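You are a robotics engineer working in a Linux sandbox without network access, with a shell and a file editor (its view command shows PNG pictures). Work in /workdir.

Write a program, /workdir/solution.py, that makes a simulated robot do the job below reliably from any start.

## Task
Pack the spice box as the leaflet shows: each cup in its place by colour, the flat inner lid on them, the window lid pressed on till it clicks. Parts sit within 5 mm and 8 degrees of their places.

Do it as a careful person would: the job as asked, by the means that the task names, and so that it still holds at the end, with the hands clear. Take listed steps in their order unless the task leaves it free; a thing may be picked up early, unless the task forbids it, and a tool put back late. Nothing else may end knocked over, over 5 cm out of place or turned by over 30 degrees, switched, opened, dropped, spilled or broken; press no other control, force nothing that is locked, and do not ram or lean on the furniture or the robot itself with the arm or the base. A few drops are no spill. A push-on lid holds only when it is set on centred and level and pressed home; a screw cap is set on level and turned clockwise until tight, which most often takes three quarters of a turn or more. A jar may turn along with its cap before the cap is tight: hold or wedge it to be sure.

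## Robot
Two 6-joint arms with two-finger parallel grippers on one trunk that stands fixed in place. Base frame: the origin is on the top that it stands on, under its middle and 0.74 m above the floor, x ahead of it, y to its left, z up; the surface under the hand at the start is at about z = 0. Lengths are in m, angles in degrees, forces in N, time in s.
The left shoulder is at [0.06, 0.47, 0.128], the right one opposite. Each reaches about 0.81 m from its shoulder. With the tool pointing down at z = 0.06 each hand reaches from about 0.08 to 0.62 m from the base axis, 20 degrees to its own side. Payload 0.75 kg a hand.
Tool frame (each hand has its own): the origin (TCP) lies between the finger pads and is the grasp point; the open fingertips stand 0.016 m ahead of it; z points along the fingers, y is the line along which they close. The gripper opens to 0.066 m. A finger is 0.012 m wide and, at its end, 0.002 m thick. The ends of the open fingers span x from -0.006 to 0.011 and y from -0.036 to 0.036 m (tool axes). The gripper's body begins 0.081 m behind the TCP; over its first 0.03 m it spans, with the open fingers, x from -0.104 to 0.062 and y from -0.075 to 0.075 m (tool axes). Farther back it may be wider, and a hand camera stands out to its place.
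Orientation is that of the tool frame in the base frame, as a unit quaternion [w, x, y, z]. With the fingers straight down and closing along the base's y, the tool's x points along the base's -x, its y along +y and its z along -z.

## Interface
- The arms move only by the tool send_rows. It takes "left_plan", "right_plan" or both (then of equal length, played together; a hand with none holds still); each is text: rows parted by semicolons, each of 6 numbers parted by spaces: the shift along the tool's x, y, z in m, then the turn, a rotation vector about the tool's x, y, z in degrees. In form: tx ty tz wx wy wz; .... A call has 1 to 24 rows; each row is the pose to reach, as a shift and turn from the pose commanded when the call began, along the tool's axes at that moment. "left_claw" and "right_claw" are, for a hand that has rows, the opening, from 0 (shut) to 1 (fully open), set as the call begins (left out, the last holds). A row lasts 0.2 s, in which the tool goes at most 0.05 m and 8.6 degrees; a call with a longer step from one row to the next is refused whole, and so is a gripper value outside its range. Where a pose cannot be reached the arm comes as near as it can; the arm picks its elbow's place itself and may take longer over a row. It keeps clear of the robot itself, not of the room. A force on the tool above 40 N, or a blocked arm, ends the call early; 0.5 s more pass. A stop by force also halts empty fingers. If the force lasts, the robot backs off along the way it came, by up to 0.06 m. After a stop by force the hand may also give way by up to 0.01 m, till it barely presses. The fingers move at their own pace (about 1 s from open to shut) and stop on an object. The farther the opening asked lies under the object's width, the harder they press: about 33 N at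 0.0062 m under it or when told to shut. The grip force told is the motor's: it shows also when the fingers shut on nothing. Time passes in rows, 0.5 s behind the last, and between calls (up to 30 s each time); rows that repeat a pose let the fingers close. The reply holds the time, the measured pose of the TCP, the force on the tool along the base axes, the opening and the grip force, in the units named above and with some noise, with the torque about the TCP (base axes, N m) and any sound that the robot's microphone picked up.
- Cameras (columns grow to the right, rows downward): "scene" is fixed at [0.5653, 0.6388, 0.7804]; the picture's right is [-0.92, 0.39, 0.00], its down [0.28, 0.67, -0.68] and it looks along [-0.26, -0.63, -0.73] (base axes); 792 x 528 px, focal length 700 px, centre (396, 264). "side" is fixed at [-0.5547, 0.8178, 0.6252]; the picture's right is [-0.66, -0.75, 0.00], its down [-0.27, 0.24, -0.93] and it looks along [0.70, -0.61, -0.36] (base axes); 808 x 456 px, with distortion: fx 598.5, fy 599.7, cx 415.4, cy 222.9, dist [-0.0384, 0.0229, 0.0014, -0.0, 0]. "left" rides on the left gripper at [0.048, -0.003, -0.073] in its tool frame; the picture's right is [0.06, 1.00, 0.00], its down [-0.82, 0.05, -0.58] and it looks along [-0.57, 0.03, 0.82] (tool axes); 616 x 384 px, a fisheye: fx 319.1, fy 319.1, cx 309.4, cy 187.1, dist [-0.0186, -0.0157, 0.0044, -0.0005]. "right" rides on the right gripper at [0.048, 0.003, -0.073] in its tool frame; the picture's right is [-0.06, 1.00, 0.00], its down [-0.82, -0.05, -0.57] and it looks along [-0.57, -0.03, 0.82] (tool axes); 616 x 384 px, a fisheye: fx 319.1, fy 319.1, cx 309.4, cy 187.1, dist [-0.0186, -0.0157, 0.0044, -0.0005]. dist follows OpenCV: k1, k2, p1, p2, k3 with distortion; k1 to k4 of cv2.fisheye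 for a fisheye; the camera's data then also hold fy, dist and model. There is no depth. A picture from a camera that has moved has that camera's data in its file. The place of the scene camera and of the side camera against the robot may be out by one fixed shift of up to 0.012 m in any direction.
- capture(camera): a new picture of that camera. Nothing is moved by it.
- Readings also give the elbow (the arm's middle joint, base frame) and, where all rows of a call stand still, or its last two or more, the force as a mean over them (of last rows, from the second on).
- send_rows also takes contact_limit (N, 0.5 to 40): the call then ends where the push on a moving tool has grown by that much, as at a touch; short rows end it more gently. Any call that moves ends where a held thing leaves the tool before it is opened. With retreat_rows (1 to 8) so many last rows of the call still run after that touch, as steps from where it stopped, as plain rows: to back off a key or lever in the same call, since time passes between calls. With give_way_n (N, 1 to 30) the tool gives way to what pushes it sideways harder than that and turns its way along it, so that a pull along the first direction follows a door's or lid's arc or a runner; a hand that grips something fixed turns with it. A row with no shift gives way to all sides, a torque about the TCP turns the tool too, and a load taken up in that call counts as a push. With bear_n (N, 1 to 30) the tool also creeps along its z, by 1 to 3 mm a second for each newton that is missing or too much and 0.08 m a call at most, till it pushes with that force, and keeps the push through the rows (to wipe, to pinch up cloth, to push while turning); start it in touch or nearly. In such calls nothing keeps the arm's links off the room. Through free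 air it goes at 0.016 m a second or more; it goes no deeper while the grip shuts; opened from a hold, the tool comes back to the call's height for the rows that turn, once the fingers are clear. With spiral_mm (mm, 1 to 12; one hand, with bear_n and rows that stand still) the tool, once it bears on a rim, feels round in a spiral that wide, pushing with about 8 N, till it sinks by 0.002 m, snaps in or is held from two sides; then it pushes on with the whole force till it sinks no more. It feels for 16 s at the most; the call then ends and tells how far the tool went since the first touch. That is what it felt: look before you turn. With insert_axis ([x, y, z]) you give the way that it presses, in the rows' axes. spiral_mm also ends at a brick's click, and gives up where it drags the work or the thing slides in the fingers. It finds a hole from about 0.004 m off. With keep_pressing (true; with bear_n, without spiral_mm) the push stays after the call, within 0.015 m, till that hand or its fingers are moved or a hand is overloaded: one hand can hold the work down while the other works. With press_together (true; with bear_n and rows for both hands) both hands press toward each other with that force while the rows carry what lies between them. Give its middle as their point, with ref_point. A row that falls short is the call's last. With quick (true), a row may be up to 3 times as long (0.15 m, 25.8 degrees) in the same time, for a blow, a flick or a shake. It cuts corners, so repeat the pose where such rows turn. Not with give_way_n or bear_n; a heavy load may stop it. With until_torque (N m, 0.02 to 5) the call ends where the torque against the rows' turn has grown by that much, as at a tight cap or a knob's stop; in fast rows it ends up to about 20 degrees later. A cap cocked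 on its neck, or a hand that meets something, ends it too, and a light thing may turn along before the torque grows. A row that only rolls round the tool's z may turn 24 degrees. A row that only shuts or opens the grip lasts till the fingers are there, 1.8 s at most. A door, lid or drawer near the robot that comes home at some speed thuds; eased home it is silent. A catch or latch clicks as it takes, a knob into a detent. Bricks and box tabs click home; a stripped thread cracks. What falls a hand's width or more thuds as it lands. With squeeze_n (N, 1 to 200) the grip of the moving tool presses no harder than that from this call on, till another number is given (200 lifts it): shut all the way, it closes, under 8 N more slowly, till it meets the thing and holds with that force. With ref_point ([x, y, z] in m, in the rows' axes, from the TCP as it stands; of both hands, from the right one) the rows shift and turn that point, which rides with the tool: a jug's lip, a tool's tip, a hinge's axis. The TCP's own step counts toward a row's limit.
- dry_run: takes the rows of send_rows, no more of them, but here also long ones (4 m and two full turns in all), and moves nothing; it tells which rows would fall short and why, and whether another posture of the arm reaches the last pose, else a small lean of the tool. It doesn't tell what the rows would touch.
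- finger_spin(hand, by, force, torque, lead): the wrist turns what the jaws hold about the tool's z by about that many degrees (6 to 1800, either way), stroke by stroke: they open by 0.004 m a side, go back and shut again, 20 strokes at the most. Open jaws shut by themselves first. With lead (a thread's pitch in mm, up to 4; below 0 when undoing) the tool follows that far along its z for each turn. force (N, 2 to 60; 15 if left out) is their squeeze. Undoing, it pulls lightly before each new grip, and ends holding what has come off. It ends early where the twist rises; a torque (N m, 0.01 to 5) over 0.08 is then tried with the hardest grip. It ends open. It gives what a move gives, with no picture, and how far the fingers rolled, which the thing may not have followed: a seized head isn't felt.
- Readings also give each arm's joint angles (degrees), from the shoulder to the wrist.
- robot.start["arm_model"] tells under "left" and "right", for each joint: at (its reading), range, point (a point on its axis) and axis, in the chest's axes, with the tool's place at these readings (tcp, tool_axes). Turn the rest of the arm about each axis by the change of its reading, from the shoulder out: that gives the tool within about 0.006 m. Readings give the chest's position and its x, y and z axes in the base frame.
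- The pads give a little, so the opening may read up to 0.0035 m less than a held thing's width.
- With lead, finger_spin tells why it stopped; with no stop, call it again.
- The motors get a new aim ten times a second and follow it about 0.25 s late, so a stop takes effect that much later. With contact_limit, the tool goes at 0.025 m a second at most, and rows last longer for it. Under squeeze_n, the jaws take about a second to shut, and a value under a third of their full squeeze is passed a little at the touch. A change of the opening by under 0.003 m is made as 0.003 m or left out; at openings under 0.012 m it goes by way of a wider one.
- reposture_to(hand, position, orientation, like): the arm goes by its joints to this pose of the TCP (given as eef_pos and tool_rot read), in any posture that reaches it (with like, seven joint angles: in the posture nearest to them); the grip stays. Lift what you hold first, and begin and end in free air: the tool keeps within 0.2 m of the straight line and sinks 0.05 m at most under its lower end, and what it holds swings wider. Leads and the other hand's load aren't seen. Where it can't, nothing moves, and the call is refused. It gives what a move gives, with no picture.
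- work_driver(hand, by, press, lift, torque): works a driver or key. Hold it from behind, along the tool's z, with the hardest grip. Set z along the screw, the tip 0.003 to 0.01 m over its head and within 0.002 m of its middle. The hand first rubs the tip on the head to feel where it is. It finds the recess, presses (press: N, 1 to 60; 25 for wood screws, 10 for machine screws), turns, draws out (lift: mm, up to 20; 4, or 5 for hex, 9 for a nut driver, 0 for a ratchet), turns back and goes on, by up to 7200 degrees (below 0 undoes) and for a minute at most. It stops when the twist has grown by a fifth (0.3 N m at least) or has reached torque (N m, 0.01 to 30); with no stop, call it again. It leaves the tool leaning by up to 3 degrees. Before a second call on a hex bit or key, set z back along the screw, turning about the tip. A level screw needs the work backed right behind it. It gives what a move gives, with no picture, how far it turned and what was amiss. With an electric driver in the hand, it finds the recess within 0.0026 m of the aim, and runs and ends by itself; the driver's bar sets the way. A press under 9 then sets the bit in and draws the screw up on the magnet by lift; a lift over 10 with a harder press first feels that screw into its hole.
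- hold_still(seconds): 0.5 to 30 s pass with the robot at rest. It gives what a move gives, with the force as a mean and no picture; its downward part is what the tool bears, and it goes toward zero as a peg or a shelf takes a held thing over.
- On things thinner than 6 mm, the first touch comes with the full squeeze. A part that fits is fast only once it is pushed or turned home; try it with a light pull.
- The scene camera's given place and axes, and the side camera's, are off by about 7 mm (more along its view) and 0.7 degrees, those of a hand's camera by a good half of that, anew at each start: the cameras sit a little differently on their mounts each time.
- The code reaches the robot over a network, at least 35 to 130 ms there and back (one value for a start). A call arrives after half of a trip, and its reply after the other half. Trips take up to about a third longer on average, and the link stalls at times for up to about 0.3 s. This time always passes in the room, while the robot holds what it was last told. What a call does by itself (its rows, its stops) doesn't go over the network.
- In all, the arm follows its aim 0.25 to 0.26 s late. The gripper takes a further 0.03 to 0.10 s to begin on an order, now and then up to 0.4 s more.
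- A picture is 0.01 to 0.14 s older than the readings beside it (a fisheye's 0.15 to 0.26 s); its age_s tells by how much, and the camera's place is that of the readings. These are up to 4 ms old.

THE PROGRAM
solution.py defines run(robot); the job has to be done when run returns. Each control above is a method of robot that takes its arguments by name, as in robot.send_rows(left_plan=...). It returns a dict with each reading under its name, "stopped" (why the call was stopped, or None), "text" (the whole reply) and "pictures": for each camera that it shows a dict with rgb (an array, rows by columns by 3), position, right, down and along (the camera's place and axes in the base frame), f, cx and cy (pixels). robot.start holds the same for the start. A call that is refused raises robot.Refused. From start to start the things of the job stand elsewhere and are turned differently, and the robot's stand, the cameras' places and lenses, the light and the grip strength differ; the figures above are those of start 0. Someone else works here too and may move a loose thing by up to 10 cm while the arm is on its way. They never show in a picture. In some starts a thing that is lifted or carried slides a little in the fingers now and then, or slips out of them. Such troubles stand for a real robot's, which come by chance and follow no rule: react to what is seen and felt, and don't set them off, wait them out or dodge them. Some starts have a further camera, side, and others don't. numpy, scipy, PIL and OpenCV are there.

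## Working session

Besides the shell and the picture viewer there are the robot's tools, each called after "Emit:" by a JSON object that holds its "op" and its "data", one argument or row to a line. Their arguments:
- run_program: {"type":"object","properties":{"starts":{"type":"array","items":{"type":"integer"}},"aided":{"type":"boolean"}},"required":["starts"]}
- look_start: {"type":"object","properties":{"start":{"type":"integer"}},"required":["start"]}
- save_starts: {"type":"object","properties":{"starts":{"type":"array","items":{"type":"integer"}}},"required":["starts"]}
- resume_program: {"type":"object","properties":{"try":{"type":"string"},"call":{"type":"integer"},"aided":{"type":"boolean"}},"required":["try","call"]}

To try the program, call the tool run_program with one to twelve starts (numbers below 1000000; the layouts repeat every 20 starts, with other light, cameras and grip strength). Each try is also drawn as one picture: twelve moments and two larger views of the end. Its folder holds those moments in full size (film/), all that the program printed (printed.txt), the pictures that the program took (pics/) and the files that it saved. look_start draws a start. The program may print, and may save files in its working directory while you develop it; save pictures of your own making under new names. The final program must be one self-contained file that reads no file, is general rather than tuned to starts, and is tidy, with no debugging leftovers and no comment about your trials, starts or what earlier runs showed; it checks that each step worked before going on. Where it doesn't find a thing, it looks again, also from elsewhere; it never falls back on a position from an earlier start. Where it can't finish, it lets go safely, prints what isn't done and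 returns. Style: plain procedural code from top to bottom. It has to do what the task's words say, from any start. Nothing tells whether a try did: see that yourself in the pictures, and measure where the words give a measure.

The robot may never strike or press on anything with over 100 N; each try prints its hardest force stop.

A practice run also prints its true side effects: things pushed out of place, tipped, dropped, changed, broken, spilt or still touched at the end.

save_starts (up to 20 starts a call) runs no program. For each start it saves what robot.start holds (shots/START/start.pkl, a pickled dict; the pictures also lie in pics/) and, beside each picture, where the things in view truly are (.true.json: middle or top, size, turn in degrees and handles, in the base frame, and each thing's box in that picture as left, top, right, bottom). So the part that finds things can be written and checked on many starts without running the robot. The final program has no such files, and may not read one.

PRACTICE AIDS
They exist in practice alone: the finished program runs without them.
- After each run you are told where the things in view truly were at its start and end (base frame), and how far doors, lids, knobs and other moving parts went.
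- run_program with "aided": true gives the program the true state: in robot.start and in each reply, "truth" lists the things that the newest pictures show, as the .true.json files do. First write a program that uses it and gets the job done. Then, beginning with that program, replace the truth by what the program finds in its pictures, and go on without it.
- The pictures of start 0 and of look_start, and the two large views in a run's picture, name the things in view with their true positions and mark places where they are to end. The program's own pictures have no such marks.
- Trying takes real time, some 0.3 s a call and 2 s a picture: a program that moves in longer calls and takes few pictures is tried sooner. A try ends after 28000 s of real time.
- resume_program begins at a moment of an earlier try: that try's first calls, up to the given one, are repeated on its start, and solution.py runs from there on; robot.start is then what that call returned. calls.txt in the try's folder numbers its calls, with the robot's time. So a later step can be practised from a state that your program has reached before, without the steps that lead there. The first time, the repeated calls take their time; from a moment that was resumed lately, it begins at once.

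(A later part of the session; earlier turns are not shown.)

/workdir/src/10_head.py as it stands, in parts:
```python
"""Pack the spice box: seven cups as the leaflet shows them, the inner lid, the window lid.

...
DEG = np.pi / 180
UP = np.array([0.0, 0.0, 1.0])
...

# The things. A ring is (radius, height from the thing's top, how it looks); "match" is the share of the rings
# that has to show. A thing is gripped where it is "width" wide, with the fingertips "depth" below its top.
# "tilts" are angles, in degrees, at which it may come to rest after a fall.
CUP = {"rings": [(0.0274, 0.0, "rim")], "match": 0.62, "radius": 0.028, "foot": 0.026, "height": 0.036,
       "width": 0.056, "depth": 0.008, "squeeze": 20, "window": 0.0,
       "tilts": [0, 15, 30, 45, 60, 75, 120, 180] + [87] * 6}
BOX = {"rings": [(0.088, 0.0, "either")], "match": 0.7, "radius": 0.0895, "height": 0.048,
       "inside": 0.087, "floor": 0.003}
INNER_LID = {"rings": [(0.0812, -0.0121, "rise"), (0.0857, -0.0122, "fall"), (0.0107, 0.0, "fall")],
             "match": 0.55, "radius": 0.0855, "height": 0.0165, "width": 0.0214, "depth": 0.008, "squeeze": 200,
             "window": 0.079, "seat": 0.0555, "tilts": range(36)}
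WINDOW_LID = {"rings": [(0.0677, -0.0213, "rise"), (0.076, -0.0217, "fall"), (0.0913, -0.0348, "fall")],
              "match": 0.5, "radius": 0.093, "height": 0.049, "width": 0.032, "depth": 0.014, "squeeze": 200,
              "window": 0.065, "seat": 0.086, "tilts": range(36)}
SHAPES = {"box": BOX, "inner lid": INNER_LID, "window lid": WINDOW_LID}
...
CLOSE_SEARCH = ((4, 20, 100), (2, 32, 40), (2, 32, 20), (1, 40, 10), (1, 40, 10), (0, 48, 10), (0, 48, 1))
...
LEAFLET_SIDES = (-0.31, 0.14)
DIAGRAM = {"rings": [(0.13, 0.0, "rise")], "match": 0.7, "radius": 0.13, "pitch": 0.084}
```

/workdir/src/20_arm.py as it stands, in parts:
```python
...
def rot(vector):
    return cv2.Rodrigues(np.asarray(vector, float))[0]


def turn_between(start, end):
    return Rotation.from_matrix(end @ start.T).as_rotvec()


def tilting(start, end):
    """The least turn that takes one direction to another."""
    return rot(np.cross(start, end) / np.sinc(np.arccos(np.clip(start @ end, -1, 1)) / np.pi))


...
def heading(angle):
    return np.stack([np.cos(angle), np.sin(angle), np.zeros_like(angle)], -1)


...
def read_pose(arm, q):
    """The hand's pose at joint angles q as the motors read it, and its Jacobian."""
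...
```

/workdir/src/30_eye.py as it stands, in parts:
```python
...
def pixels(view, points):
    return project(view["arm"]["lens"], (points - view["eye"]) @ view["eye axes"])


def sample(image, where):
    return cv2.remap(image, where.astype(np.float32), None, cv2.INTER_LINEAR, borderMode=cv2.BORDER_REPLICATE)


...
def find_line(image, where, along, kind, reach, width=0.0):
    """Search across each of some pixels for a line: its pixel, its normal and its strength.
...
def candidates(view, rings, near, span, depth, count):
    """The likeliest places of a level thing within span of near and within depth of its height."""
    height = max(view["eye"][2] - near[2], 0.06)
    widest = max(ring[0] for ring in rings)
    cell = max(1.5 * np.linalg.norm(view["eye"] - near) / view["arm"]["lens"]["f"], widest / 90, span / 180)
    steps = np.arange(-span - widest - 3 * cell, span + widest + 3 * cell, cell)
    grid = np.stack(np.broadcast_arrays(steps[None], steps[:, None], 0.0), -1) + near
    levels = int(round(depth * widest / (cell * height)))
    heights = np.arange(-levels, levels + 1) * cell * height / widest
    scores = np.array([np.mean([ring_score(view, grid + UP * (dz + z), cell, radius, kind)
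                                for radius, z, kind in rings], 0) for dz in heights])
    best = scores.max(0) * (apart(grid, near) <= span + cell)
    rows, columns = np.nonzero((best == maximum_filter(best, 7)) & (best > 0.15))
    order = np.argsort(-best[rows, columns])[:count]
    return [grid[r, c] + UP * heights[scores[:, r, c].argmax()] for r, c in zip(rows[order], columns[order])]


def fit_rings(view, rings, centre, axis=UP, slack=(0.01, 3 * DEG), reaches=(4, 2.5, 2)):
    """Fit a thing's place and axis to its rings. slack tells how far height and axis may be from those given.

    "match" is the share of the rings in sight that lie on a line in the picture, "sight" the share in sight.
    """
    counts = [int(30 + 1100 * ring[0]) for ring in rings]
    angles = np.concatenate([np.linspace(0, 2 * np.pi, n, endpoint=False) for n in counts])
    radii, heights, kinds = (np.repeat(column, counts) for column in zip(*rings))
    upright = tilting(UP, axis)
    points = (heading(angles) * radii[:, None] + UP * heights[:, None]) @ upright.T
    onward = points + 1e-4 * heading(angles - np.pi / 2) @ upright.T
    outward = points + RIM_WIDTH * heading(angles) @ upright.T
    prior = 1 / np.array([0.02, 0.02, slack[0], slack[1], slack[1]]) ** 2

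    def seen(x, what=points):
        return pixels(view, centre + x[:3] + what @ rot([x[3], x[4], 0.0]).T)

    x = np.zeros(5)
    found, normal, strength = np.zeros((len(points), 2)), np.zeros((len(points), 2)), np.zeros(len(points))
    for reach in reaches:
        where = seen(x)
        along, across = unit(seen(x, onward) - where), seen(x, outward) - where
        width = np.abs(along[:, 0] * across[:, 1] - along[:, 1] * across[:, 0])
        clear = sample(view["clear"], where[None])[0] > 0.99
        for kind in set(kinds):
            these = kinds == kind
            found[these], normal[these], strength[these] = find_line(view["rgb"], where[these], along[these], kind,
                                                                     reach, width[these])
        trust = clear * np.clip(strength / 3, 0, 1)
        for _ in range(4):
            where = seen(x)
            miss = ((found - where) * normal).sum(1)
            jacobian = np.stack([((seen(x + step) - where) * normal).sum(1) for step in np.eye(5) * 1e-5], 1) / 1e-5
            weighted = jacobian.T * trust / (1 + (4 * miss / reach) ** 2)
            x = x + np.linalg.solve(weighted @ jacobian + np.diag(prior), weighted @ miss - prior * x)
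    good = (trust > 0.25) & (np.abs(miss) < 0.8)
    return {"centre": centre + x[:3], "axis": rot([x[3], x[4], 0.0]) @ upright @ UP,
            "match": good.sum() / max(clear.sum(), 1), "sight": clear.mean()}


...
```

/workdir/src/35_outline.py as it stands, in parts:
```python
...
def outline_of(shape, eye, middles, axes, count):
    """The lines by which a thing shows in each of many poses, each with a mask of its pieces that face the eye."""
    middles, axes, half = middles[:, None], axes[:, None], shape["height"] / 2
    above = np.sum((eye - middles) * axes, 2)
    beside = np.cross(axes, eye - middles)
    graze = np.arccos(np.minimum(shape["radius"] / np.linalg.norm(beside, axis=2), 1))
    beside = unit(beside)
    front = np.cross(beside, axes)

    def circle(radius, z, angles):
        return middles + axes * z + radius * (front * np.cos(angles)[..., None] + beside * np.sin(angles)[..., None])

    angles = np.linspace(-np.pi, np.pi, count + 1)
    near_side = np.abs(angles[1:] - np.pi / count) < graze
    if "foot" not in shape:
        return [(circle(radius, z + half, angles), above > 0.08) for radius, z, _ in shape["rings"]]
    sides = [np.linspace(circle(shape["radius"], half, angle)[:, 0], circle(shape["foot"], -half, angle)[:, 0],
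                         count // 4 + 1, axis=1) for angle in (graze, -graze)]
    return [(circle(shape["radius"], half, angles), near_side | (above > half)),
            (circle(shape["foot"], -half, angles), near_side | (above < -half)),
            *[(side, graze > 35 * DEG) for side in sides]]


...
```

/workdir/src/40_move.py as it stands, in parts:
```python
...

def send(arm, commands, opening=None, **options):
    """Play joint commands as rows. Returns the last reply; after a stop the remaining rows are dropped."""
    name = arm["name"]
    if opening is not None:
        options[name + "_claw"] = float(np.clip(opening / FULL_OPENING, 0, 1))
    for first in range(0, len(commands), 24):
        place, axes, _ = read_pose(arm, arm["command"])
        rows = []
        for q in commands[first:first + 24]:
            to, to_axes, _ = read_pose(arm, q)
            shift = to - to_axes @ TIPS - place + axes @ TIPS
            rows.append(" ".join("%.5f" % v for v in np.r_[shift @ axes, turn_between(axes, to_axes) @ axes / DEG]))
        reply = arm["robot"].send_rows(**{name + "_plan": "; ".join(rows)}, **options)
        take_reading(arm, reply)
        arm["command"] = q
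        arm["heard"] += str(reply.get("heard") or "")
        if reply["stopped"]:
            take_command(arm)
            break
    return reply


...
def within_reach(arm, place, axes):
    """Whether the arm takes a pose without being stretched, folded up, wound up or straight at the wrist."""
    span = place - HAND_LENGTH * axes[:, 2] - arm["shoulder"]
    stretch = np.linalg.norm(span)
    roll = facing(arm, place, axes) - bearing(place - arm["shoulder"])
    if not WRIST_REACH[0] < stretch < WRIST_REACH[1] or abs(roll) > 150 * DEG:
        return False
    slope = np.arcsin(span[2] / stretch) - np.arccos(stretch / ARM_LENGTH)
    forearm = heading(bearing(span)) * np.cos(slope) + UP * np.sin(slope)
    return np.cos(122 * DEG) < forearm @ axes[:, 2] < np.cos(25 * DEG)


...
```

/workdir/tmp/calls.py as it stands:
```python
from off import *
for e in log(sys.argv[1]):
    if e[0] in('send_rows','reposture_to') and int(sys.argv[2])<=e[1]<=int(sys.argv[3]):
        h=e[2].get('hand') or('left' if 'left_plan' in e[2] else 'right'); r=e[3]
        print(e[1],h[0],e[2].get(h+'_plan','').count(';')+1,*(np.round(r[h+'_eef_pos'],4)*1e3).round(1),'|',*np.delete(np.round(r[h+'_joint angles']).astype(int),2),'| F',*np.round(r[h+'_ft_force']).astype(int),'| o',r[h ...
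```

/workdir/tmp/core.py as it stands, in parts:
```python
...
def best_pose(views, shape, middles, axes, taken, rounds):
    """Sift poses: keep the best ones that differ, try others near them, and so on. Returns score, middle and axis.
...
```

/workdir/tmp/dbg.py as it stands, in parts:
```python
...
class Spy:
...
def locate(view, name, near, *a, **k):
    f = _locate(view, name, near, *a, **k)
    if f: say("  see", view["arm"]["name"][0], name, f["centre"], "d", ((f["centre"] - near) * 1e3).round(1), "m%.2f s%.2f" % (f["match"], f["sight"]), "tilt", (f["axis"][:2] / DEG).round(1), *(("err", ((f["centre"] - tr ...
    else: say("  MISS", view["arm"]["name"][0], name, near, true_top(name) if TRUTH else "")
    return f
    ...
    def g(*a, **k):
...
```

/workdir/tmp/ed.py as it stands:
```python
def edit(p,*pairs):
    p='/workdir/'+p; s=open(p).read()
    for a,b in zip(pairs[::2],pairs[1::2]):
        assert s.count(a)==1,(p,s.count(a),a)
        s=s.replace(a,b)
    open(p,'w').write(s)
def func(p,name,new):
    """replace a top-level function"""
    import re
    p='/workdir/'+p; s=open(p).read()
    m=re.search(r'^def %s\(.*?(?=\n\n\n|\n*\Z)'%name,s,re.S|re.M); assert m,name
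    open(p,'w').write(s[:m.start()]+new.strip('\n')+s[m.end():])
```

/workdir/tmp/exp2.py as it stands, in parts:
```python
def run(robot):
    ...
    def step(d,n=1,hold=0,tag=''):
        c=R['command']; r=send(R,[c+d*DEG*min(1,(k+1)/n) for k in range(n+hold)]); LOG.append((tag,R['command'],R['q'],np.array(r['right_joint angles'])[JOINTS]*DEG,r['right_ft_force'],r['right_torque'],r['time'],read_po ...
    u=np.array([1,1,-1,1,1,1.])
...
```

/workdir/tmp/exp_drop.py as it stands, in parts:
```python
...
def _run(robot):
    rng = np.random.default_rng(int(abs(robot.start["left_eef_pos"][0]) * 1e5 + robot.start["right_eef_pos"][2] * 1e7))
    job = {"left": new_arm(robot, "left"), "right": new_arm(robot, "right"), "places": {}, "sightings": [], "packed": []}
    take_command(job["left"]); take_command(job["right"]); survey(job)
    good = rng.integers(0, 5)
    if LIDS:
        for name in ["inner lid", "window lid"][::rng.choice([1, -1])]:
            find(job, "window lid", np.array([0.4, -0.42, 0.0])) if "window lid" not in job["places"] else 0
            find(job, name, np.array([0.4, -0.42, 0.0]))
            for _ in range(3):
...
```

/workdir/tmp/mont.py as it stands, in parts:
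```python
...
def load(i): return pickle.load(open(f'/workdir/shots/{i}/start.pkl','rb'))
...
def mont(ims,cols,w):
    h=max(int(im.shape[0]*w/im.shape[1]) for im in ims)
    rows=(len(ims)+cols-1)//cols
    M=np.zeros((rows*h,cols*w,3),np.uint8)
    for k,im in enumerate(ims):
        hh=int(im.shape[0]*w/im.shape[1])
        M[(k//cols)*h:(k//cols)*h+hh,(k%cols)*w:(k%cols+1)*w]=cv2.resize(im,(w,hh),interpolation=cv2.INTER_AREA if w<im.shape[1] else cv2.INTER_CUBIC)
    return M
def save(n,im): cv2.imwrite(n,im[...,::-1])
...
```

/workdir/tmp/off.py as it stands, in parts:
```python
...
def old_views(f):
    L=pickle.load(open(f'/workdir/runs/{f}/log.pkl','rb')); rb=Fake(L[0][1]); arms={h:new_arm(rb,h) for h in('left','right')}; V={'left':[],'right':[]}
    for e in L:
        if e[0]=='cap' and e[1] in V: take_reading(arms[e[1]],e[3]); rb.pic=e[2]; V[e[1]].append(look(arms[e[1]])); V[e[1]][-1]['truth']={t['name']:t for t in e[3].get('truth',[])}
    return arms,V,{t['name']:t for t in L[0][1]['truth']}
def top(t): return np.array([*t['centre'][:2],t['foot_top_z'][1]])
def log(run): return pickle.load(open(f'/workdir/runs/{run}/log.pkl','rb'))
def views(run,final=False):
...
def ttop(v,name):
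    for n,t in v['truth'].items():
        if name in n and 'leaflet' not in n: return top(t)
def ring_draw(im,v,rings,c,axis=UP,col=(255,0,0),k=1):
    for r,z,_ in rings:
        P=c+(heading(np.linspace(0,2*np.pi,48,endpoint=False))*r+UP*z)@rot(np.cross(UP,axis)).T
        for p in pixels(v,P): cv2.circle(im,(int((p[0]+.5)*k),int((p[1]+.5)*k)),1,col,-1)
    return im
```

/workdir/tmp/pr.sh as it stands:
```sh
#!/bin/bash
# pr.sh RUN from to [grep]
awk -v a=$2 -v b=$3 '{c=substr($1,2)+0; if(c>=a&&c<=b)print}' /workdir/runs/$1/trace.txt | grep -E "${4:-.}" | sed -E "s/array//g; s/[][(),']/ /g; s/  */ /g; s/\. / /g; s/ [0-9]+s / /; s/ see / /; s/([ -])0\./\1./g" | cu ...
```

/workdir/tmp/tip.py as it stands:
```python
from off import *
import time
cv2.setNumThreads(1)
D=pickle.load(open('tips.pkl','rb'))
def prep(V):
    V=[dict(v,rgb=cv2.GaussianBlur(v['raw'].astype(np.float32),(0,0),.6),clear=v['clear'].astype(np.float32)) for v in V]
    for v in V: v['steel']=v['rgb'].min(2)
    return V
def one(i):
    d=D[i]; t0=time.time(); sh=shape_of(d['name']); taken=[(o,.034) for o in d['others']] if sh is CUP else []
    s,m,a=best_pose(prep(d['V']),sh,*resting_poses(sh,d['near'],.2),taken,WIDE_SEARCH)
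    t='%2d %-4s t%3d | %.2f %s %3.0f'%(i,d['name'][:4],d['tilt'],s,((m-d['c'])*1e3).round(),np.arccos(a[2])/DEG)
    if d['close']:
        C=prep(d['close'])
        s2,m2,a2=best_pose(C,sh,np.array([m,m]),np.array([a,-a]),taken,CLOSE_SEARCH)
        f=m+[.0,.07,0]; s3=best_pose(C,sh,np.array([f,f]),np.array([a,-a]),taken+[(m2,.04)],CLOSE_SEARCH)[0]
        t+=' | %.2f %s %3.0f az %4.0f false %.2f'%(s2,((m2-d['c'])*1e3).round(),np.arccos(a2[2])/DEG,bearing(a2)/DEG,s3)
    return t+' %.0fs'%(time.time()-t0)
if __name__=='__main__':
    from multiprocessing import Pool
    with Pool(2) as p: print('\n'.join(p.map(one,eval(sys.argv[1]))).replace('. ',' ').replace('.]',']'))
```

```bash
cd /workdir/tmp; cat > press.py <<'E'
from off import *
import glob,os,re
for d in sorted(sum([glob.glob(f'/workdir/runs/{a}*') for a in sys.argv[1:]],[])):
    T=open(d+'/trace.txt').read(); cs=[int(c) for c in re.findall(r'\[(\d+) \d+s\] >> press_home',T)]
    if not cs: continue
    L=pickle.load(open(d+'/log.pkl','rb'))
    for c in cs:
        R=[]
        for e in L:
            if e[0]=='send_rows' and e[1]>=c-1:
                if 'right_claw' in e[2]: break
                R.append(e[3])
        V=[e for e in L if e[0]=='view' and e[1]<c]; v=V[-1]; tr={'truth':v[5]}
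        pv=np.array([e for e in L if e[0]=='send_rows' and e[1]<v[1]][-1][3]['right_eef_pos'])
        off=ttop(tr,'window lid')-ttop(tr,'spice box')-pv if v[5] else -np.array(R[-2]['right_eef_pos'])
        P=(np.array([r['right_eef_pos'] for r in R])+off)*1e3
        held=re.findall(r'\[%d \d+s\]   held (.*\]) '%v[1],T)[0]
        print(os.path.basename(d)[9:],re.sub(r'[][ ]+',' ',held),'| above %.1f %.1f |'%tuple(P[0,:2]),'set %.1f %.1f |'%tuple(P[1,:2]),' '.join('%.1f/%.0f%s'%(p[2],r['right_ft_force'][2],'*'*bool(r.get('heard'))) for p,r in zip(P[1:-1],R[1:-1])),'| end %.1f %.1f'%tuple(P[-2,:2]), 'tilt',v[5]['window lid']['tilt'] if v[5] else '')
E
python3 press.py 010 011 014
```

```text
1  0. -0. -14.6 0.4 0.2  | above -0.1 0.1 | set 0.0 0.0 | 39.6/12 39.6/14 39.5/18 39.4/20 38.4/21* 38.4/26 | end 0.3 -0.2 tilt 0
2  -1.4 -0. -14.6 -4.3 -0.1  | above -1.0 0.3 | set -0.4 0.3 | 39.5/4 39.4/11 39.3/14 39.2/16 39.1/19 38.5/20 37.9/22* 37.8/24 | end 0.0 1.2 tilt 0
12  0.2 0.2 -13.1 1.3 0.1  | above 1.0 1.1 | set 0.1 -0.4 | 40.5/14 40.4/17 40.3/18 40.1/20 39.3/23* 39.2/26 | end 1.2 1.0 tilt 1
13  0.9 0.1 -14. 0.7 0.2  | above 1.4 -0.7 | set 0.7 0.4 | 40.2/8 39.9/16 39.8/20 38.7/22* 38.7/26 | end 0.8 1.3 tilt 0
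3  1.2 -0. -13.3 0.2 0.1  | above 0.6 -1.5 | set -0.3 -0.5 | 41.5/10 41.4/17 41.2/19 40.2/20* 40.1/25 | end -0.5 -0.1 tilt 1
4  1. 0.4 -15.3 1.1 0.6  | above 2.9 -0.4 | set 0.9 -0.1 | 42.1/11 42.0/11 41.9/15 41.9/17 41.8/20 41.4/20 40.6/23* 40.5/26 | end 0.9 0.3 tilt 2
5  -2. 0.2 -12. 1.3 1.9  | above 0.5 -1.6 | set 0.0 -1.0 | 43.8/10 43.7/15 43.5/17 42.2/16* 41.8/22 | end 0.1 -1.3 tilt 2
6  1.9 -0.4 -14.2 1.3 -0.5  | above 0.4 0.7 | set 1.6 1.5 | 45.1/14 45.0/17 45.0/18 44.7/21 44.6/23 44.5/26 43.0/26 33.9/20* 33.9/23 | end 2.5 1.9 tilt 1
7  -0.4 0.3 -15. 2.8 -0.4  | above 4.0 -0.4 | set 4.4 0.4 | 47.2/17 47.2/20 47.1/22 46.9/25 45.5/25 45.0/27 41.4/3 | end 5.5 1.0 tilt 2
7  2. 0.4 -15.5 1.8 0.5  | above 2.7 -0.7 | set 4.2 0.6 | 48.0/16 47.9/17 47.9/20 47.8/23 46.8/25 43.0/25 43.0/27 43.0/32 43.0/36 | end 5.0 1.7 tilt 2
7  2. 0.3 -16.2 2.1 -0.3  | above 3.1 0.2 | set 4.3 -0.3 | 46.0/11 46.0/16 46.0/19 45.9/22 45.1/24 41.5/24 41.5/29 41.5/30 41.5/35 | end 5.4 0.8 tilt 1
7  1.5 0.3 -15.4 2.4 -0.5  | above 3.3 -1.3 | set 2.4 -0.5 | 44.6/14 44.5/17 44.5/19 39.7/18 39.5/20 39.0/23* 38.0/25 | end 1.8 0.4 tilt 2
```

```bash
cd /workdir/tmp; for r in 014_start7 011_start4 011_start5 011_start6 010_start2; do echo $r; c=$(grep ">> take window" ../runs/$r/trace.txt | tail -1 | sed 's/\[//; s/ .*//'); ./pr.sh $r $c 2000 "see r window|held" | sed 's/r window lid//'; done
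```

```text
014_start7
 874  .3324 -.0637 .0866 d .8 -.2 .1 m0.92 s0.54 tilt .4 .1 err 1.4 -2.7 -.4 0
 876  .3332 -.0638 .0865 d .8 -.2 -.1 m0.78 s0.50 tilt .7 -.2 err 2.2 -2.8 -.5 0
 878  .3322 -.0631 .0869 d -1 .7 .4 m0.70 s0.50 tilt .4 .2 err 1.2 -2.1 -.1 0
 880  .3301 -.0634 .0865 d -2.2 -.3 -.5 m0.95 s0.46 tilt -1.2 -.1 err -.9 -2.4 -.5 0
 885  .3275 -.0641 .0953 d -1.8 -.1 .4 m0.86 s0.38 tilt -1.8 .3 err -2.5 -3.1 -1.7 1
 885 held 1.5 .3 -15.4 2.4 -.5 .0308
 888  .3319 -.0653 .1331 d .9 .2 .1 m0.76 s0.38 tilt .7 .3 err -1.1 -3.3 -4.9 2
 888 held .6 .2 -15.5 1.8 -.5 .0308
 890  .3306 -.0639 .1099 d -.9 -.1 -0 m0.85 s0.38 tilt -.5 .1 err -2.4 -2.9 -3.1 2
 890 held 1.5 .3 -15.4 2.4 -.5 .0308
 904  .3325 -.0624 .0862 d .6 1.4 .1 m0.96 s0.96 tilt -.1 .2 err .5 -3.4 .2 0
011_start4
 446  .2834 -.2467 .0562 d -61.6 78.1 -.8 m0.90 s0.76 tilt -.2 -.1 err 1.4 -2.7 -.8 0
 448  .2839 -.2467 .0567 d .5 -0 .5 m0.91 s0.56 tilt -0 .2 err 1.9 -2.7 -.3 0
 450  .2838 -.2466 .0567 d -.2 .1 -0 m0.81 s0.52 tilt 0 .3 err 1.8 -2.6 -.3 0
 452  .2834 -.2467 .0564 d -.3 -0 -.3 m0.75 s0.51 tilt .2 .3 err 1.4 -2.7 -.6 0
 456  .2822 -.2467 .057 d -1.2 -0 .6 m0.91 s0.49 tilt -1 .2 err .2 -2.7 -0 0
 459  .282 -.2468 .0678 d -.5 .2 -.1 m0.89 s0.41 tilt -1.2 0 err 0 -1.8 -.2 0
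 459 held 1.1 .3 -15.3 1.2 .5 .0308
 462  .2771 -.0182 .1266 d .1 .1 0 m0.95 s0.41 tilt .4 .2 err 2.1 -2.2 -3.4 2
 462 held 1 .4 -15.3 1.1 .6 .0308
 464  .2798 -.02 .1115 d -0 -0 -0 m0.93 s0.41 tilt .3 .1 err 1.8 -2 -3.5 2
 464 held 1 .4 -15.3 1.1 .6 .0308
 484  .2801 -.019 .086 d -.2 1.3 -.1 m0.94 s0.88 tilt -.3 .4 err 3.1 -2 -0 0
011_start5
 469  .3344 -.3699 .0564 d -65.6 50.1 -.6 m0.94 s0.83 tilt 0 .1 err -1.6 -1.9 -.6 0
 471  .3343 -.3697 .0561 d -.1 .2 -.3 m0.95 s0.58 tilt -.1 -0 err -1.7 -1.7 -.9 0
 473  .3344 -.3698 .0561 d .1 -.1 .1 m0.87 s0.54 tilt .1 -0 err -1.6 -1.8 -.9 0
 475  .3346 -.3698 .056 d .2 0 -.1 m0.81 s0.53 tilt -.1 -0 err -1.4 -1.8 -1 0
 477  .3335 -.3697 .0558 d -1.1 .1 -.2 m0.90 s0.51 tilt -.7 .1 err -2.5 -1.7 -1.2 0
 481  .332 -.3699 .0702 d -.4 .4 .1 m0.90 s0.44 tilt -.9 .1 err -3 -1.9 -.8 0
 481 held -1.1 .4 -14.7 1.9 .6 .0311
 484  .3055 -.1184 .1276 d -.7 .6 -.1 m0.46 s0.43 tilt -.6 .6 err -1.5 -.4 -3.4 2
 484 held -.6 1.2 -14.6 2.7 1.3 .0307
 486  .3074 -.1207 .1062 d 1.5 -.5 -2.6 m0.78 s0.45 tilt 1 1.2 err .4 -.7 -5.8 2
 486 held -2 .2 -12 1.3 1.9 .0307
 500  .3063 -.1204 .085 d -.4 .2 -.2 m0.93 s0.82 tilt -.3 .3 err .3 -1.4 -1 0
011_start6
 503  .3399 -.2899 .0576 d -60.1 130.1 .6 m0.85 s0.67 tilt -.8 -.7 err -1.1 -1.9 .6 0
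 505  .3396 -.2897 .0564 d -.3 .2 -1.2 m0.99 s0.56 tilt -.3 -.1 err -1.4 -1.7 -.6 0
 507  .3397 -.2899 .0566 d .1 -.2 .2 m0.92 s0.53 tilt -.2 -0 err -1.3 -1.9 -.4 0
 509  .3397 -.29 .0564 d -.1 -.1 -.2 m0.83 s0.52 tilt -.2 -.1 err -1.3 -2 -.6 0
 511  .3395 -.2902 .0568 d -.2 -.2 .4 m0.74 s0.50 tilt -.2 -.3 err -1.5 -2.2 -.2 0
 514  .3405 -.2896 .0718 d -.1 -.4 -.1 m0.81 s0.41 tilt -.3 -.7 err -2.5 -2.6 -.2 0
 514 held 1 -.4 -14.6 .5 -.8 .0308
 517  .3915 -.0677 .127 d .2 -.7 -.5 m0.53 s0.42 tilt -.1 .3 err -.5 -2.7 -4 1
 517 held 1.1 -1.1 -14.1 .9 -.9 .0308
 519  .3896 -.0669 .1086 d -1 .4 .1 m0.59 s0.41 tilt -.4 .3 err -1.4 -2.9 -4.4 1
 519 held 1.9 -.4 -14.2 1.3 -.5 .0308
 541  .3895 -.0658 .0852 d -1 1.4 -0 m0.86 s0.80 tilt -.3 -.1 err -1.5 -1.8 -.8 0
010_start2
 466  .2827 -.2512 .0548 d .7 -2.6 -2.2 m0.90 s0.99 tilt -0 -.3 err .7 -4.2 -2.2 0
 468  .2831 -.2512 .0556 d .4 .1 .8 m0.85 s0.63 tilt .1 .1 err 1.1 -4.2 -1.4 0
 470  .283 -.251 .0559 d -.1 .2 .3 m0.68 s0.59 tilt .2 0 err 1 -4 -1.1 0
 472  .2829 -.2513 .0559 d -0 -.3 0 m0.71 s0.58 tilt .1 -.2 err .9 -4.3 -1.1 0
 474  .2829 -.2508 .0559 d 0 .5 -0 m0.65 s0.56 tilt .1 0 err .9 -3.8 -1.1 0
 477  .2825 -.2519 .0682 d -.1 -.1 0 m0.66 s0.45 tilt .3 .2 err .5 -3.9 -1.8 0
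 477 held -1.2 -.1 -14.6 -4.2 -.2 .0308
 480  .3298 -.022 .1283 d .2 .1 0 m0.53 s0.45 tilt .2 .6 err 3.8 -4 -.7 1
 480 held -1.4 -.1 -14.6 -4.3 -.1 .0308
 483  .3312 -.0225 .113 d 0 0 -0 m0.56 s0.45 tilt .3 .1 err 4.2 -3.5 -0 0
 483 held -1.4 -0 -14.6 -4.3 -.1 .0308
 504  .3309 -.0208 .0862 d .3 1.6 -.4 m0.73 s0.92 tilt .1 .1 err 2.9 -3.8 .2 0
```

```bash
cd /workdir/tmp; python3 - <<'E'
from off import *
ims=[]
for run,c,p in (('011_start4',456,[.2837,-.2467,.0566]),('011_start4',464,None),('014_start7',890,None),('011_start5',486,None)):
    v=[v for v in views(run) if v['call']==c][0]
    im=cv2.resize(v['raw'],None,fx=2,fy=2,interpolation=cv2.INTER_CUBIC)
    if p: ring_draw(im,v,WINDOW_LID['rings']+[(.016,-.002,'')],np.array(p),k=2)
    ims.append(im[:560,160:1080])
save('l.png',mont(ims,2,780))
E
```

```text
(no output)
```

View /workdir/tmp/l.png

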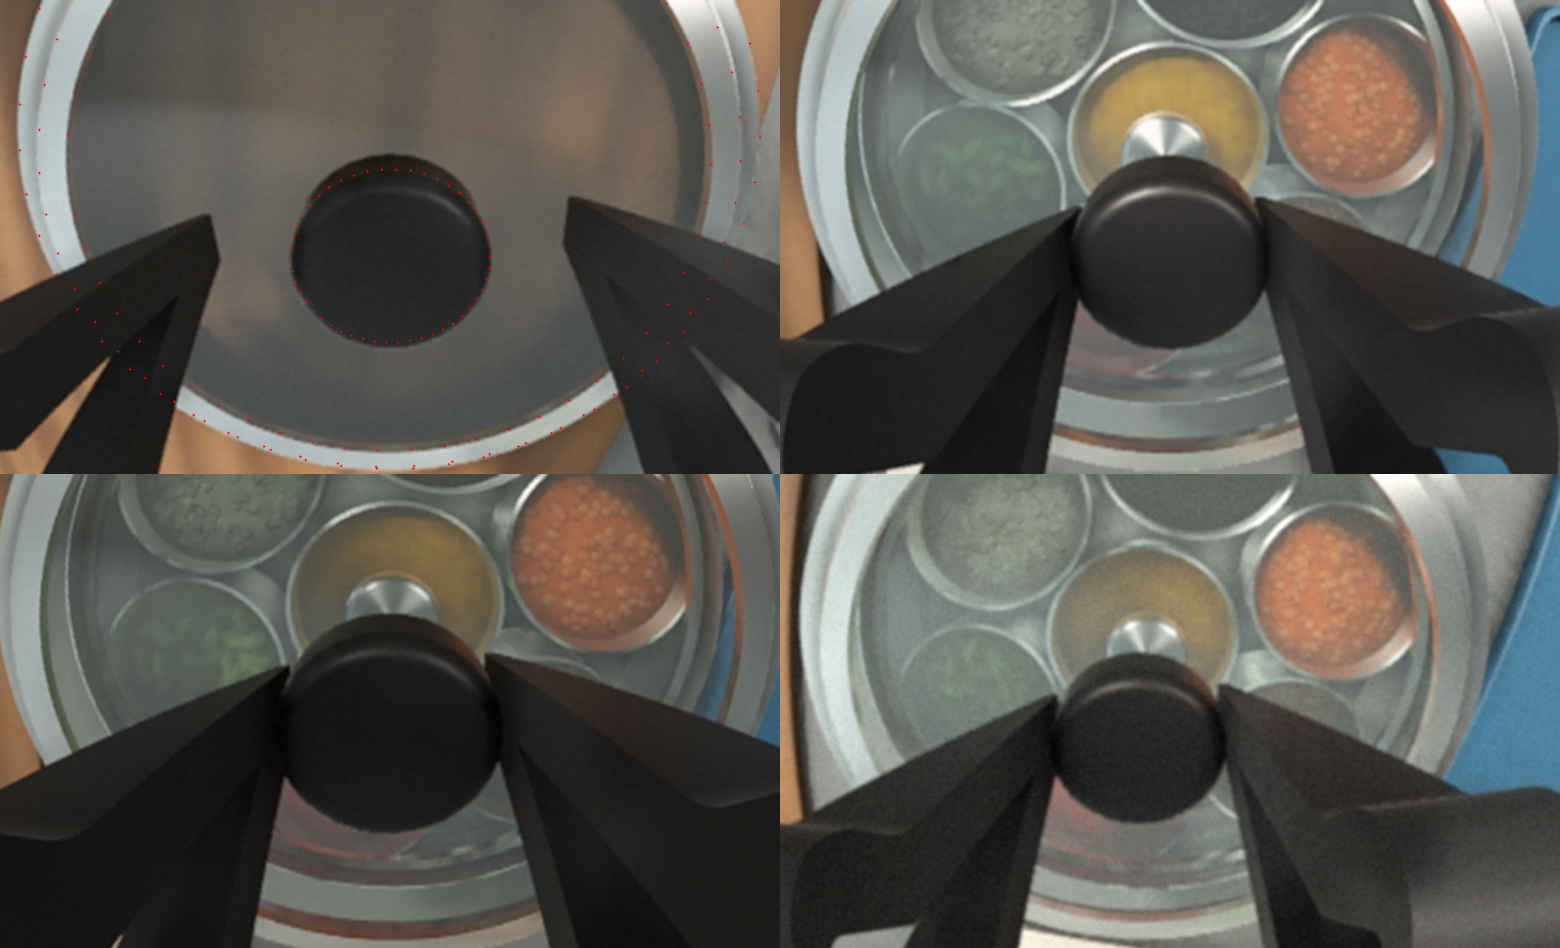

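```bash
cd /workdir/tmp; python3 - <<'E'
from ed import *
edit('src/10_head.py','''# The things. A ring is (radius, height from the thing's top, how it looks); "match" is the share of the rings
# that has to show. A thing is gripped where it is "width" wide, with the fingertips "depth" below its top.
''','''# The things. A ring is (radius, height from the thing's top, how it looks, from where it shows: in degrees outward
# from straight above). "match" is the share of the rings in sight that has to be found in a picture.
# A thing is gripped where it is "width" wide, with the fingertips "depth" below its top.
''','(0.0274, 0.0, "rim")','(0.0274, 0.0, "rim", 0)','(0.088, 0.0, "either")','(0.088, 0.0, "either", 0)',
'[(0.0812, -0.0121, "rise"), (0.0857, -0.0122, "fall"), (0.0107, 0.0, "fall")]','[(0.0812, -0.0121, "rise", 0), (0.0857, -0.0122, "fall", 0), (0.0107, 0.0, "fall", 0)]',
'[(0.0677, -0.0213, "rise"), (0.076, -0.0217, "fall"), (0.0913, -0.0348, "fall")],','''[(0.0677, -0.0213, "rise", 0), (0.076, -0.0217, "fall", 0), (0.0913, -0.0348, "fall", 48),
                        (0.016, -0.001, "rise", -90), (0.016, -0.008, "rise", 90)],''','(0.13, 0.0, "rise")','(0.13, 0.0, "rise", 0)')
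edit('src/30_eye.py','for radius, z, kind in rings]','for radius, z, kind, _ in rings]','radii, heights, kinds = (','radii, heights, kinds, slopes = (',
'''    prior = 1 / np.array([0.02''','''    faces = (heading(angles) * np.sin(slopes * DEG)[:, None] + UP * np.cos(slopes * DEG)[:, None]) @ upright.T
    showing = np.sum(faces * (view["eye"] - centre - points), 1) > 0
    prior = 1 / np.array([0.02''','clear = sample(view["clear"], where[None])[0] > 0.99','clear = showing & (sample(view["clear"], where[None])[0] > 0.99)',
'"sight": clear.mean()}','"sight": clear.sum() / max(showing.sum(), 1)}')
edit('src/35_outline.py','for radius, z, _ in shape["rings"]]','for radius, z, *_ in shape["rings"][:3]]')
edit('tmp/off.py','for r,z,_ in rings','for r,z,*_ in rings')
edit('src/40_move.py','''    return np.cos(122 * DEG) < forearm @ axes[:, 2] < np.cos(25 * DEG)''','''    x, y, z = forearm @ axes
    return 25 * DEG < np.arccos(z) < 122 * DEG and abs(np.arctan2(y, -x)) < 155 * DEG''',
'''def send(arm, commands''','''def paced(arm, commands):
    """Joint commands, with others put between them where a step is too long for one row."""
    rows = [arm["command"]]
    for q in commands:
        (start, start_axes, _), (end, end_axes, _) = read_pose(arm, rows[-1]), read_pose(arm, q)
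        steps = max(np.linalg.norm(end - start) / 0.046, np.linalg.norm(turn_between(start_axes, end_axes)) / (8 * DEG))
        rows.extend(np.linspace(rows[-1], q, 2 * int(steps) + 2)[1:])
    return rows[1:]


def send(arm, commands''','''    name = arm["name"]
    if opening''','''    name, commands = arm["name"], paced(arm, commands)
    if opening''')
E
cd ..; ./build.sh tmp/dbg.py; cd tmp; cat > liddata.py <<'E'
from off import *
import glob,os
D=[]
for d in sorted(glob.glob('/workdir/runs/01[0134]_*')):
    run=os.path.basename(d); V=views(run); T=open(d+'/trace.txt').read().split('\n')
    for name in('inner lid','window lid'):
        seq=None
        for l in T:
            if '>> take '+name in l: seq=[]; D.append((run,name,seq))
            elif '>> take' in l or '>> find' in l or '>> lid_is_on' in l: seq=None
            elif seq is not None and ' see r '+name in l:
                c=int(l[1:].split()[0]); v=[v for v in V if v['call']==c][0]
                v={k:x for k,x in v.items() if k not in('rgb','steel')}; v['clear']=v['clear'].astype(np.uint8)
                v['seen']=np.array(l.split('[')[2].split(']')[0].split(),float); v['tilt']=[t['tilt'] for n,t in v['truth'].items() if name in n][0]; seq.append(v)
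pickle.dump(D,open('lids.pkl','wb')); print([(r[4:],n[0],len(s)) for r,n,s in D if len(s)<4],len(D))
E
python3 liddata.py; cat > lidcal.py <<'E'
from off import *
from tip import prep
name=sys.argv[1]; sh=SHAPES[name]; rings=[list(r) for r in sh['rings']]
S=[prep(s[:4]) for r,n,s in pickle.load(open('lids.pkl','rb')) if n==name and len(s)>=4 and all(v['tilt']==0 for v in s[:4]) and s[0]['seen'][2]<.06 and r!='013_start20']
for it in range(4):
    rows=[];rhs=[]; nv=4*len(S); nr=2*len(rings); N=nr+3*nv+2*len(S); A=np.zeros((N,N)); b=np.zeros(N); rms=[[] for _ in rings]
    def add(idx,J,r,w):
        A[np.ix_(idx,idx)]+=(J.T*w)@J; b[idx]+=(J.T*w)@r
    for si,s in enumerate(S):
        ax=fit_rings(s[0],rings,s[0]['seen'])['axis']; ztrue=ttop(s[0],name)[2]
        for vi,v in enumerate(s):
            c=fit_rings(v,rings,s[1]['seen'],ax,(.01,.001*DEG))['centre']; k=nr+3*(4*si+vi); kt=nr+3*nv+2*si
            for ri,(r,z,kind,sl) in enumerate(rings):
                ang=np.linspace(0,2*np.pi,int(30+1100*r),endpoint=False)
                def P(x,ang=ang): return c+x[2:5]+(heading(ang)*(r+x[0])+UP*(z+x[1]))@(rot([x[5],x[6],0])@tilting(UP,ax)).T
                x0=np.zeros(7); w=pixels(v,P(x0)); f,nn,st=find_line(v['rgb'],w,pixels(v,P(x0,ang-.01))-w,kind,2.5)
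                ok=(sample(v['clear'],w[None])[0]>.99)&(((heading(ang)*np.sin(sl*DEG)+UP*np.cos(sl*DEG))*(v['eye']-P(x0))).sum(1)>0)
                m=((f-w)*nn).sum(1); J=np.stack([((pixels(v,P(e))-w)*nn).sum(1) for e in np.eye(7)*1e-5],1)/1e-5
                add([2*ri,2*ri+1,k,k+1,k+2,kt,kt+1],J,m,ok*np.clip(st/3,0,1)/(1+4*m*m)); rms[ri]+=list(np.abs(m[ok]))
            add([k+2],np.ones((1,1)),np.array([sh['height']+.008-c[2]]),1/.0007**2)
            if vi: add([k,k+1,k+2,k-3,k-2,k-1],np.hstack([np.eye(3),-np.eye(3)]),cp-c,1/.0003**2)
            cp=c
        add([kt,kt+1],np.eye(2),np.array([ax[1],-ax[0]]),1/(.1*DEG)**2)
    x=np.linalg.solve(A+np.diag(np.r_[[1e5]*nr,[1]*(N-nr)]),b)
    for ri in range(len(rings)): rings[ri][0]+=x[2*ri]; rings[ri][1]+=x[2*ri+1]
    print(len(S),[(round(float(r[0]),4),round(float(r[1]),4),round(float(np.median(m)),2)) for r,m in zip(rings,rms)])
E
python3 lidcal.py 'window lid'; python3 lidcal.py 'inner lid'
```

```text
[('start12', 'w', 0), ('start17', 'w', 0)] 37
14 [(0.0676, -0.0217, 0.1), (0.0756, -0.0218, 0.5), (0.0908, -0.035, 0.3), (0.0157, -0.0013, 0.5), (0.0157, -0.0103, 0.3)]
14 [(0.0677, -0.0218, 0.1), (0.0756, -0.0218, 0.5), (0.0909, -0.0351, 0.1), (0.0157, -0.0013, 0.1), (0.0157, -0.0106, 0.1)]
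14 [(0.0677, -0.0218, 0.1), (0.0756, -0.0218, 0.5), (0.0909, -0.0351, 0.1), (0.0157, -0.0014, 0.1), (0.0156, -0.0107, 0.1)]
14 [(0.0677, -0.0218, 0.1), (0.0756, -0.0218, 0.5), (0.0909, -0.0352, 0.1), (0.0157, -0.0014, 0.1), (0.0156, -0.0108, 0.1)]
14 [(0.0814, -0.0128, 0.1), (0.0856, -0.0128, 0.1), (0.0106, -0.0003, 0.3)]
14 [(0.0814, -0.0129, 0.1), (0.0855, -0.0128, 0.1), (0.0106, -0.0002, 0.3)]
14 [(0.0814, -0.0129, 0.1), (0.0855, -0.0128, 0.1), (0.0106, -0.0002, 0.3)]
14 [(0.0814, -0.0129, 0.1), (0.0855, -0.0128, 0.1), (0.0106, -0.0002, 0.3)]
```

```bash
cd /workdir/tmp; python3 - <<'E'
from ed import *
edit('src/10_head.py','[(0.0812, -0.0121, "rise", 0), (0.0857, -0.0122, "fall", 0), (0.0107, 0.0, "fall", 0)]','[(0.0814, -0.0128, "rise", 0), (0.0855, -0.0128, "fall", 0), (0.0106, -0.0002, "fall", 0)]',
'''[(0.0677, -0.0213, "rise", 0), (0.076, -0.0217, "fall", 0), (0.0913, -0.0348, "fall", 48),
                        (0.016, -0.001, "rise", -90), (0.016, -0.008, "rise", 90)],''','''[(0.0677, -0.0218, "rise", 0), (0.0756, -0.0218, "fall", 0), (0.0909, -0.0352, "fall", 48),
                        (0.0157, -0.0014, "rise", -90), (0.0156, -0.0108, "rise", 90)],''')
E
cd ..; ./build.sh tmp/dbg.py; cd tmp; cat > lidrep.py <<'E'
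from off import *
from tip import prep
name=sys.argv[1]
for r,n,s in pickle.load(open('lids.pkl','rb')):
    if n!=name or len(s)<6 or s[0]['tilt']>3: continue
    s=prep(s); c=s[0]['seen']; t=r[4:]+' '
    for k,v in enumerate(s):
        if k<4: f=locate(v,name,c,sight=.4)
        else: f=locate(v,name,v['hand']+v['hand axes']@off,.008,.008,.3,v['hand axes']@ax)
        if not f: t+=' MISS'; continue
        c=f['centre']; off=(c-v['hand'])@v['hand axes']*[1,k>3,1]; ax=f['axis']@v['hand axes']
        if k in(0,3): t+=' %4.1f %4.1f m%2.0f|'%(*(f['axis'][:2]/DEG),f['match']*99)
        if k>=3: t+=' [%4.1f %4.1f %4.1f m%2.0f s%2.0f]'%(off[0]*1e3,*(ax[:2]/DEG),f['match']*99,f['sight']*99)
    print(t,'%.1f/%d'%(np.arccos(f['axis'][2])/DEG,v['tilt']))
E
python3 lidrep.py 'window lid'; python3 lidrep.py 'inner lid'
```

```text
start1   0.0  0.2 m91| -0.1  0.1 m86| [ 0.1  0.3  0.3 m86 s54] [ 0.2  0.2  0.2 m88 s45] [ 0.1  0.2  0.2 m84 s45] [ 0.1  0.3  0.2 m82 s45] 0.2/0
start2   0.1  0.0 m95|  0.2 -0.0 m88| [-0.5 -4.4 -0.0 m88 s55] [-1.2 -4.3 -0.1 m85 s46] [-1.2 -4.2 -0.0 m73 s46] [-1.2 -4.2 -0.0 m77 s46] 0.3/0
start12  -0.4 -0.1 m91| -0.2 -0.2 m91| [ 0.9  0.3 -0.4 m91 s59] [-0.6  0.6 -0.1 m89 s51] [-0.6  0.6 -0.0 m85 s52] [-0.6  0.5 -0.0 m87 s52] 0.6/1
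start13   0.2  0.5 m91|  0.2  0.4 m92| [ 0.4 -0.2  0.3 m92 s51] [ 0.2  0.1  0.3 m91 s41] [ 0.1  0.1  0.2 m71 s41] [ 0.1  0.1  0.2 m96 s41] 0.6/0
start3  -0.1  0.3 m96| -0.2  0.2 m86| [ 0.8  0.1  0.2 m86 s54] [ 1.1  0.1  0.3 m87 s46] [ 1.1  0.0  0.2 m93 s46] [ 1.1  0.0  0.2 m91 s45] 0.7/1
start4  -0.2  0.3 m88| -0.2  0.2 m93| [-0.2  0.1  0.3 m93 s54] [-0.4  0.1  0.4 m91 s46] [-0.4  0.0  0.4 m94 s45] [-0.4  0.0  0.4 m93 s45] 1.4/2
start5  -0.1 -0.1 m94|  0.0 -0.1 m92| [ 0.9  0.0  0.1 m92 s57] [-2.2  1.0  0.3 m91 s48] MISS [-2.0  0.6  1.4 m61 s48] 2.1/2
start6  -0.4 -0.2 m98| -0.6 -0.3 m85| [ 1.5  0.6 -0.1 m85 s54] [ 1.3  0.7 -0.4 m85 s45] [ 1.2  0.6 -0.4 m71 s45] [ 1.2  0.6 -0.4 m78 s45] 0.7/1
start7  -0.0  0.1 m88|  0.0  0.1 m95| [ 0.3 -1.1  0.2 m95 s52] [-1.3 -0.7  0.3 m91 s41] [-1.3 -0.3  0.3 m83 s41] [-1.3 -0.4  0.3 m94 s41] 1.8/2
start7  -0.1  0.1 m89|  0.0  0.1 m95| [ 0.8 -0.9 -0.6 m95 s51] [-1.8 -0.3 -0.6 m90 s41] [-1.8 -0.3 -0.6 m83 s41] [-1.8 -0.3 -0.6 m90 s42] 1.2/1
start7  -0.1  0.1 m88| -0.0  0.1 m97| [ 1.5 -0.6 -0.9 m97 s52] [-1.6  0.3 -0.8 m91 s42] [-1.6  0.3 -0.7 m84 s42] [-1.6  0.3 -0.7 m93 s42] 1.6/2
start1   0.3  0.1 m93| -0.0  0.0 m94| [ 0.3  0.0 -0.0 m94 s54] [ 0.2  0.2  0.1 m92 s37] [-0.0  0.1 -0.2 m84 s37] [ 0.2  0.2 -0.3 m88 s37] 0.1/0
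start2   0.3  0.2 m97|  0.2  0.2 m88| [-2.5 -24.5  0.3 m88 s58] [-3.5 -24.5  0.2 m91 s45] [-4.5 -25.0  0.2 m75 s46] [-3.5 -24.5  0.2 m82 s45] 0.1/0
start12  -0.4 -0.6 m97| -0.5 -0.6 m94| [-0.3  0.3 -0.6 m94 s58] [-1.5  1.0 -0.9 m91 s41] [-1.6  0.9 -0.9 m87 s42] [-1.6  0.9 -0.9 m90 s42] 0.2/0
start13   0.5  0.4 m91|  0.6  0.4 m90| [-0.5 -0.7  0.6 m90 s53] [-0.7 -0.3  0.4 m96 s35] [-0.8 -0.4  0.5 m86 s35] [-0.8 -0.3  0.4 m87 s35] 0.6/0
start3   0.3  0.3 m90|  0.2  0.3 m88| [ 1.3 -0.3  0.3 m88 s54] [ 0.6 -0.1  0.2 m96 s37] [ 0.5 -0.1  0.3 m93 s37] [ 0.6 -0.1  0.3 m87 s37] 0.2/0
start4   0.0  0.1 m95|  0.0  0.0 m88| [ 0.1 -0.5 -0.3 m88 s54] [-0.0 -0.4 -0.3 m95 s38] [ 0.0 -0.3 -0.3 m93 s37] [-0.0 -0.4 -0.3 m93 s37] 0.5/0
start5  -0.1 -0.3 m94| -0.3 -0.1 m92| [-0.1  0.4 -0.3 m92 s56] [-0.0  0.5 -0.4 m95 s39] [-0.2  0.4 -0.4 m74 s40] [-0.2  0.4 -0.3 m89 s40] 0.3/0
start6  -0.7 -0.3 m94| -0.6 -0.3 m93| [ 0.1  0.8 -0.5 m93 s55] [-0.0  0.7 -0.2 m97 s38] [-0.2  0.6 -0.1 m74 s38] [-0.0  0.7 -0.1 m74 s38] 0.2/1
start7   0.2  0.0 m96|  0.2  0.1 m92| [-1.1  0.1  0.4 m92 s53] [ 0.2 -0.0  0.3 m95 s37] [ 0.1 -0.1  0.3 m80 s37] [ 0.3 -0.0  2.1 m90 s37] 1.8/2
```

```bash
cd /workdir/tmp; python3 - <<'E'
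import glob,re,numpy as np
for d in sorted(glob.glob('/workdir/runs/01[0-4]*/trace.txt')):
    prev=None
    for l in open(d):
        if '>> take' in l: prev=None; nm=l.split('take')[1].strip()
        if '!check_held' in l: print(d[14:26],nm,l.strip())
        if '  held [' in l:
            x=np.array(re.findall(r'-?\d+\.\d*',l.split('held')[1]),float)[:5]
            if prev is not None and np.abs(x-prev).max()>1.3 and 'window' not in nm: print(d[14:26],l.split()[0],nm,(x-prev).round(1))
            prev=x
E
cat > capt.py <<'E'
from off import *
from tip import prep
rng=np.random.default_rng(1)
for name in('window lid','inner lid'):
  R=[]
  for r,n,s in pickle.load(open('lids.pkl','rb')):
    if n!=name or len(s)<6 or s[0]['tilt']>3: continue
    for v in prep(s[5:7]):
        sh=SHAPES[name]; h=sh['height']/2
        sc,m,a=best_pose([v],sh,(v['seen']-h*UP)[None],UP[None],[],CLOSE_SEARCH); f=fit_rings(v,sh['rings'],m+h*a,a)
        for _ in range(2):
            c=f['centre']+rng.normal(0,.0015,3); ax=rot(heading(rng.uniform(0,7))*4*DEG)@f['axis']
            sc,m,a=best_pose([v],sh,(c-h*ax)[None],ax[None],[],CLOSE_SEARCH)
            G=[locate(v,name,c,.008,.008,.3,ax),fit_rings(v,sh['rings'],c,ax,(.01,5*DEG),(16,10,6,4,2.5,2)),fit_rings(v,sh['rings'],m+h*a,a)]
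            R.append([[g is not None and g['axis']@f['axis']>np.cos(.7*DEG), g is not None and g['axis']@f['axis']<np.cos(.7*DEG) and g['match'], f['match']] for g in G])
  R=np.array(R,float); print(name,len(R),'right',R[...,0].mean(0),'worst wrong match',R[...,1].max(0),'true match',np.sort(R[::2,0,2]).round(2))
E
python3 capt.py
```

```text
010_start2/t [211 urad l [-0.1  0.  -3.3 -0.8  0. ]
011_start12/ [114 cardamom r [-1.   0.2 -4.  -1.1  0.8]
011_start12/ [365 urad r [-0.1  0.  -4.   0.2  0. ]
011_start13/ [350 urad r [-0.2 -0.1  0.5  3.2  0.4]
011_start13/ [355 urad r [-0.4 -0.3 -8.9 -2.4 -0.6]
011_start5/t [213 urad l [ 0.8  0.  -2.7  1.3  0.2]
011_start6/t [383 mustard l [ 0.5  0.1 -5.9  0.1 -0.2]
012_start7/t [36 chilli l [-0.7 -0.2 -4.   0.3 -0.2]
014_start7/t [629 inner lid r [ 0.2 -0.2  0.9  0.   1.7]
window lid 44 right [0.04545455 0.61363636 0.68181818] worst wrong match [0.89705882 0.97080292 0.94267516] true match [0.37 0.53 0.53 0.7  0.71 0.73 0.73 0.74 0.77 0.78 0.78 0.8  0.83 0.83 0.84 0.84 0.85 0.85 0.88 0.92 0.93 0.95]
inner lid 36 right [0.02777778 0.55555556 0.61111111] worst wrong match [0.87850467 0.90654206 0.88679245] true match [0.16 0.18 0.19 0.4  0.44 0.48 0.57 0.64 0.69 0.71 0.75 0.76 0.85 0.88 0.89 0.91 0.93 0.94]
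```

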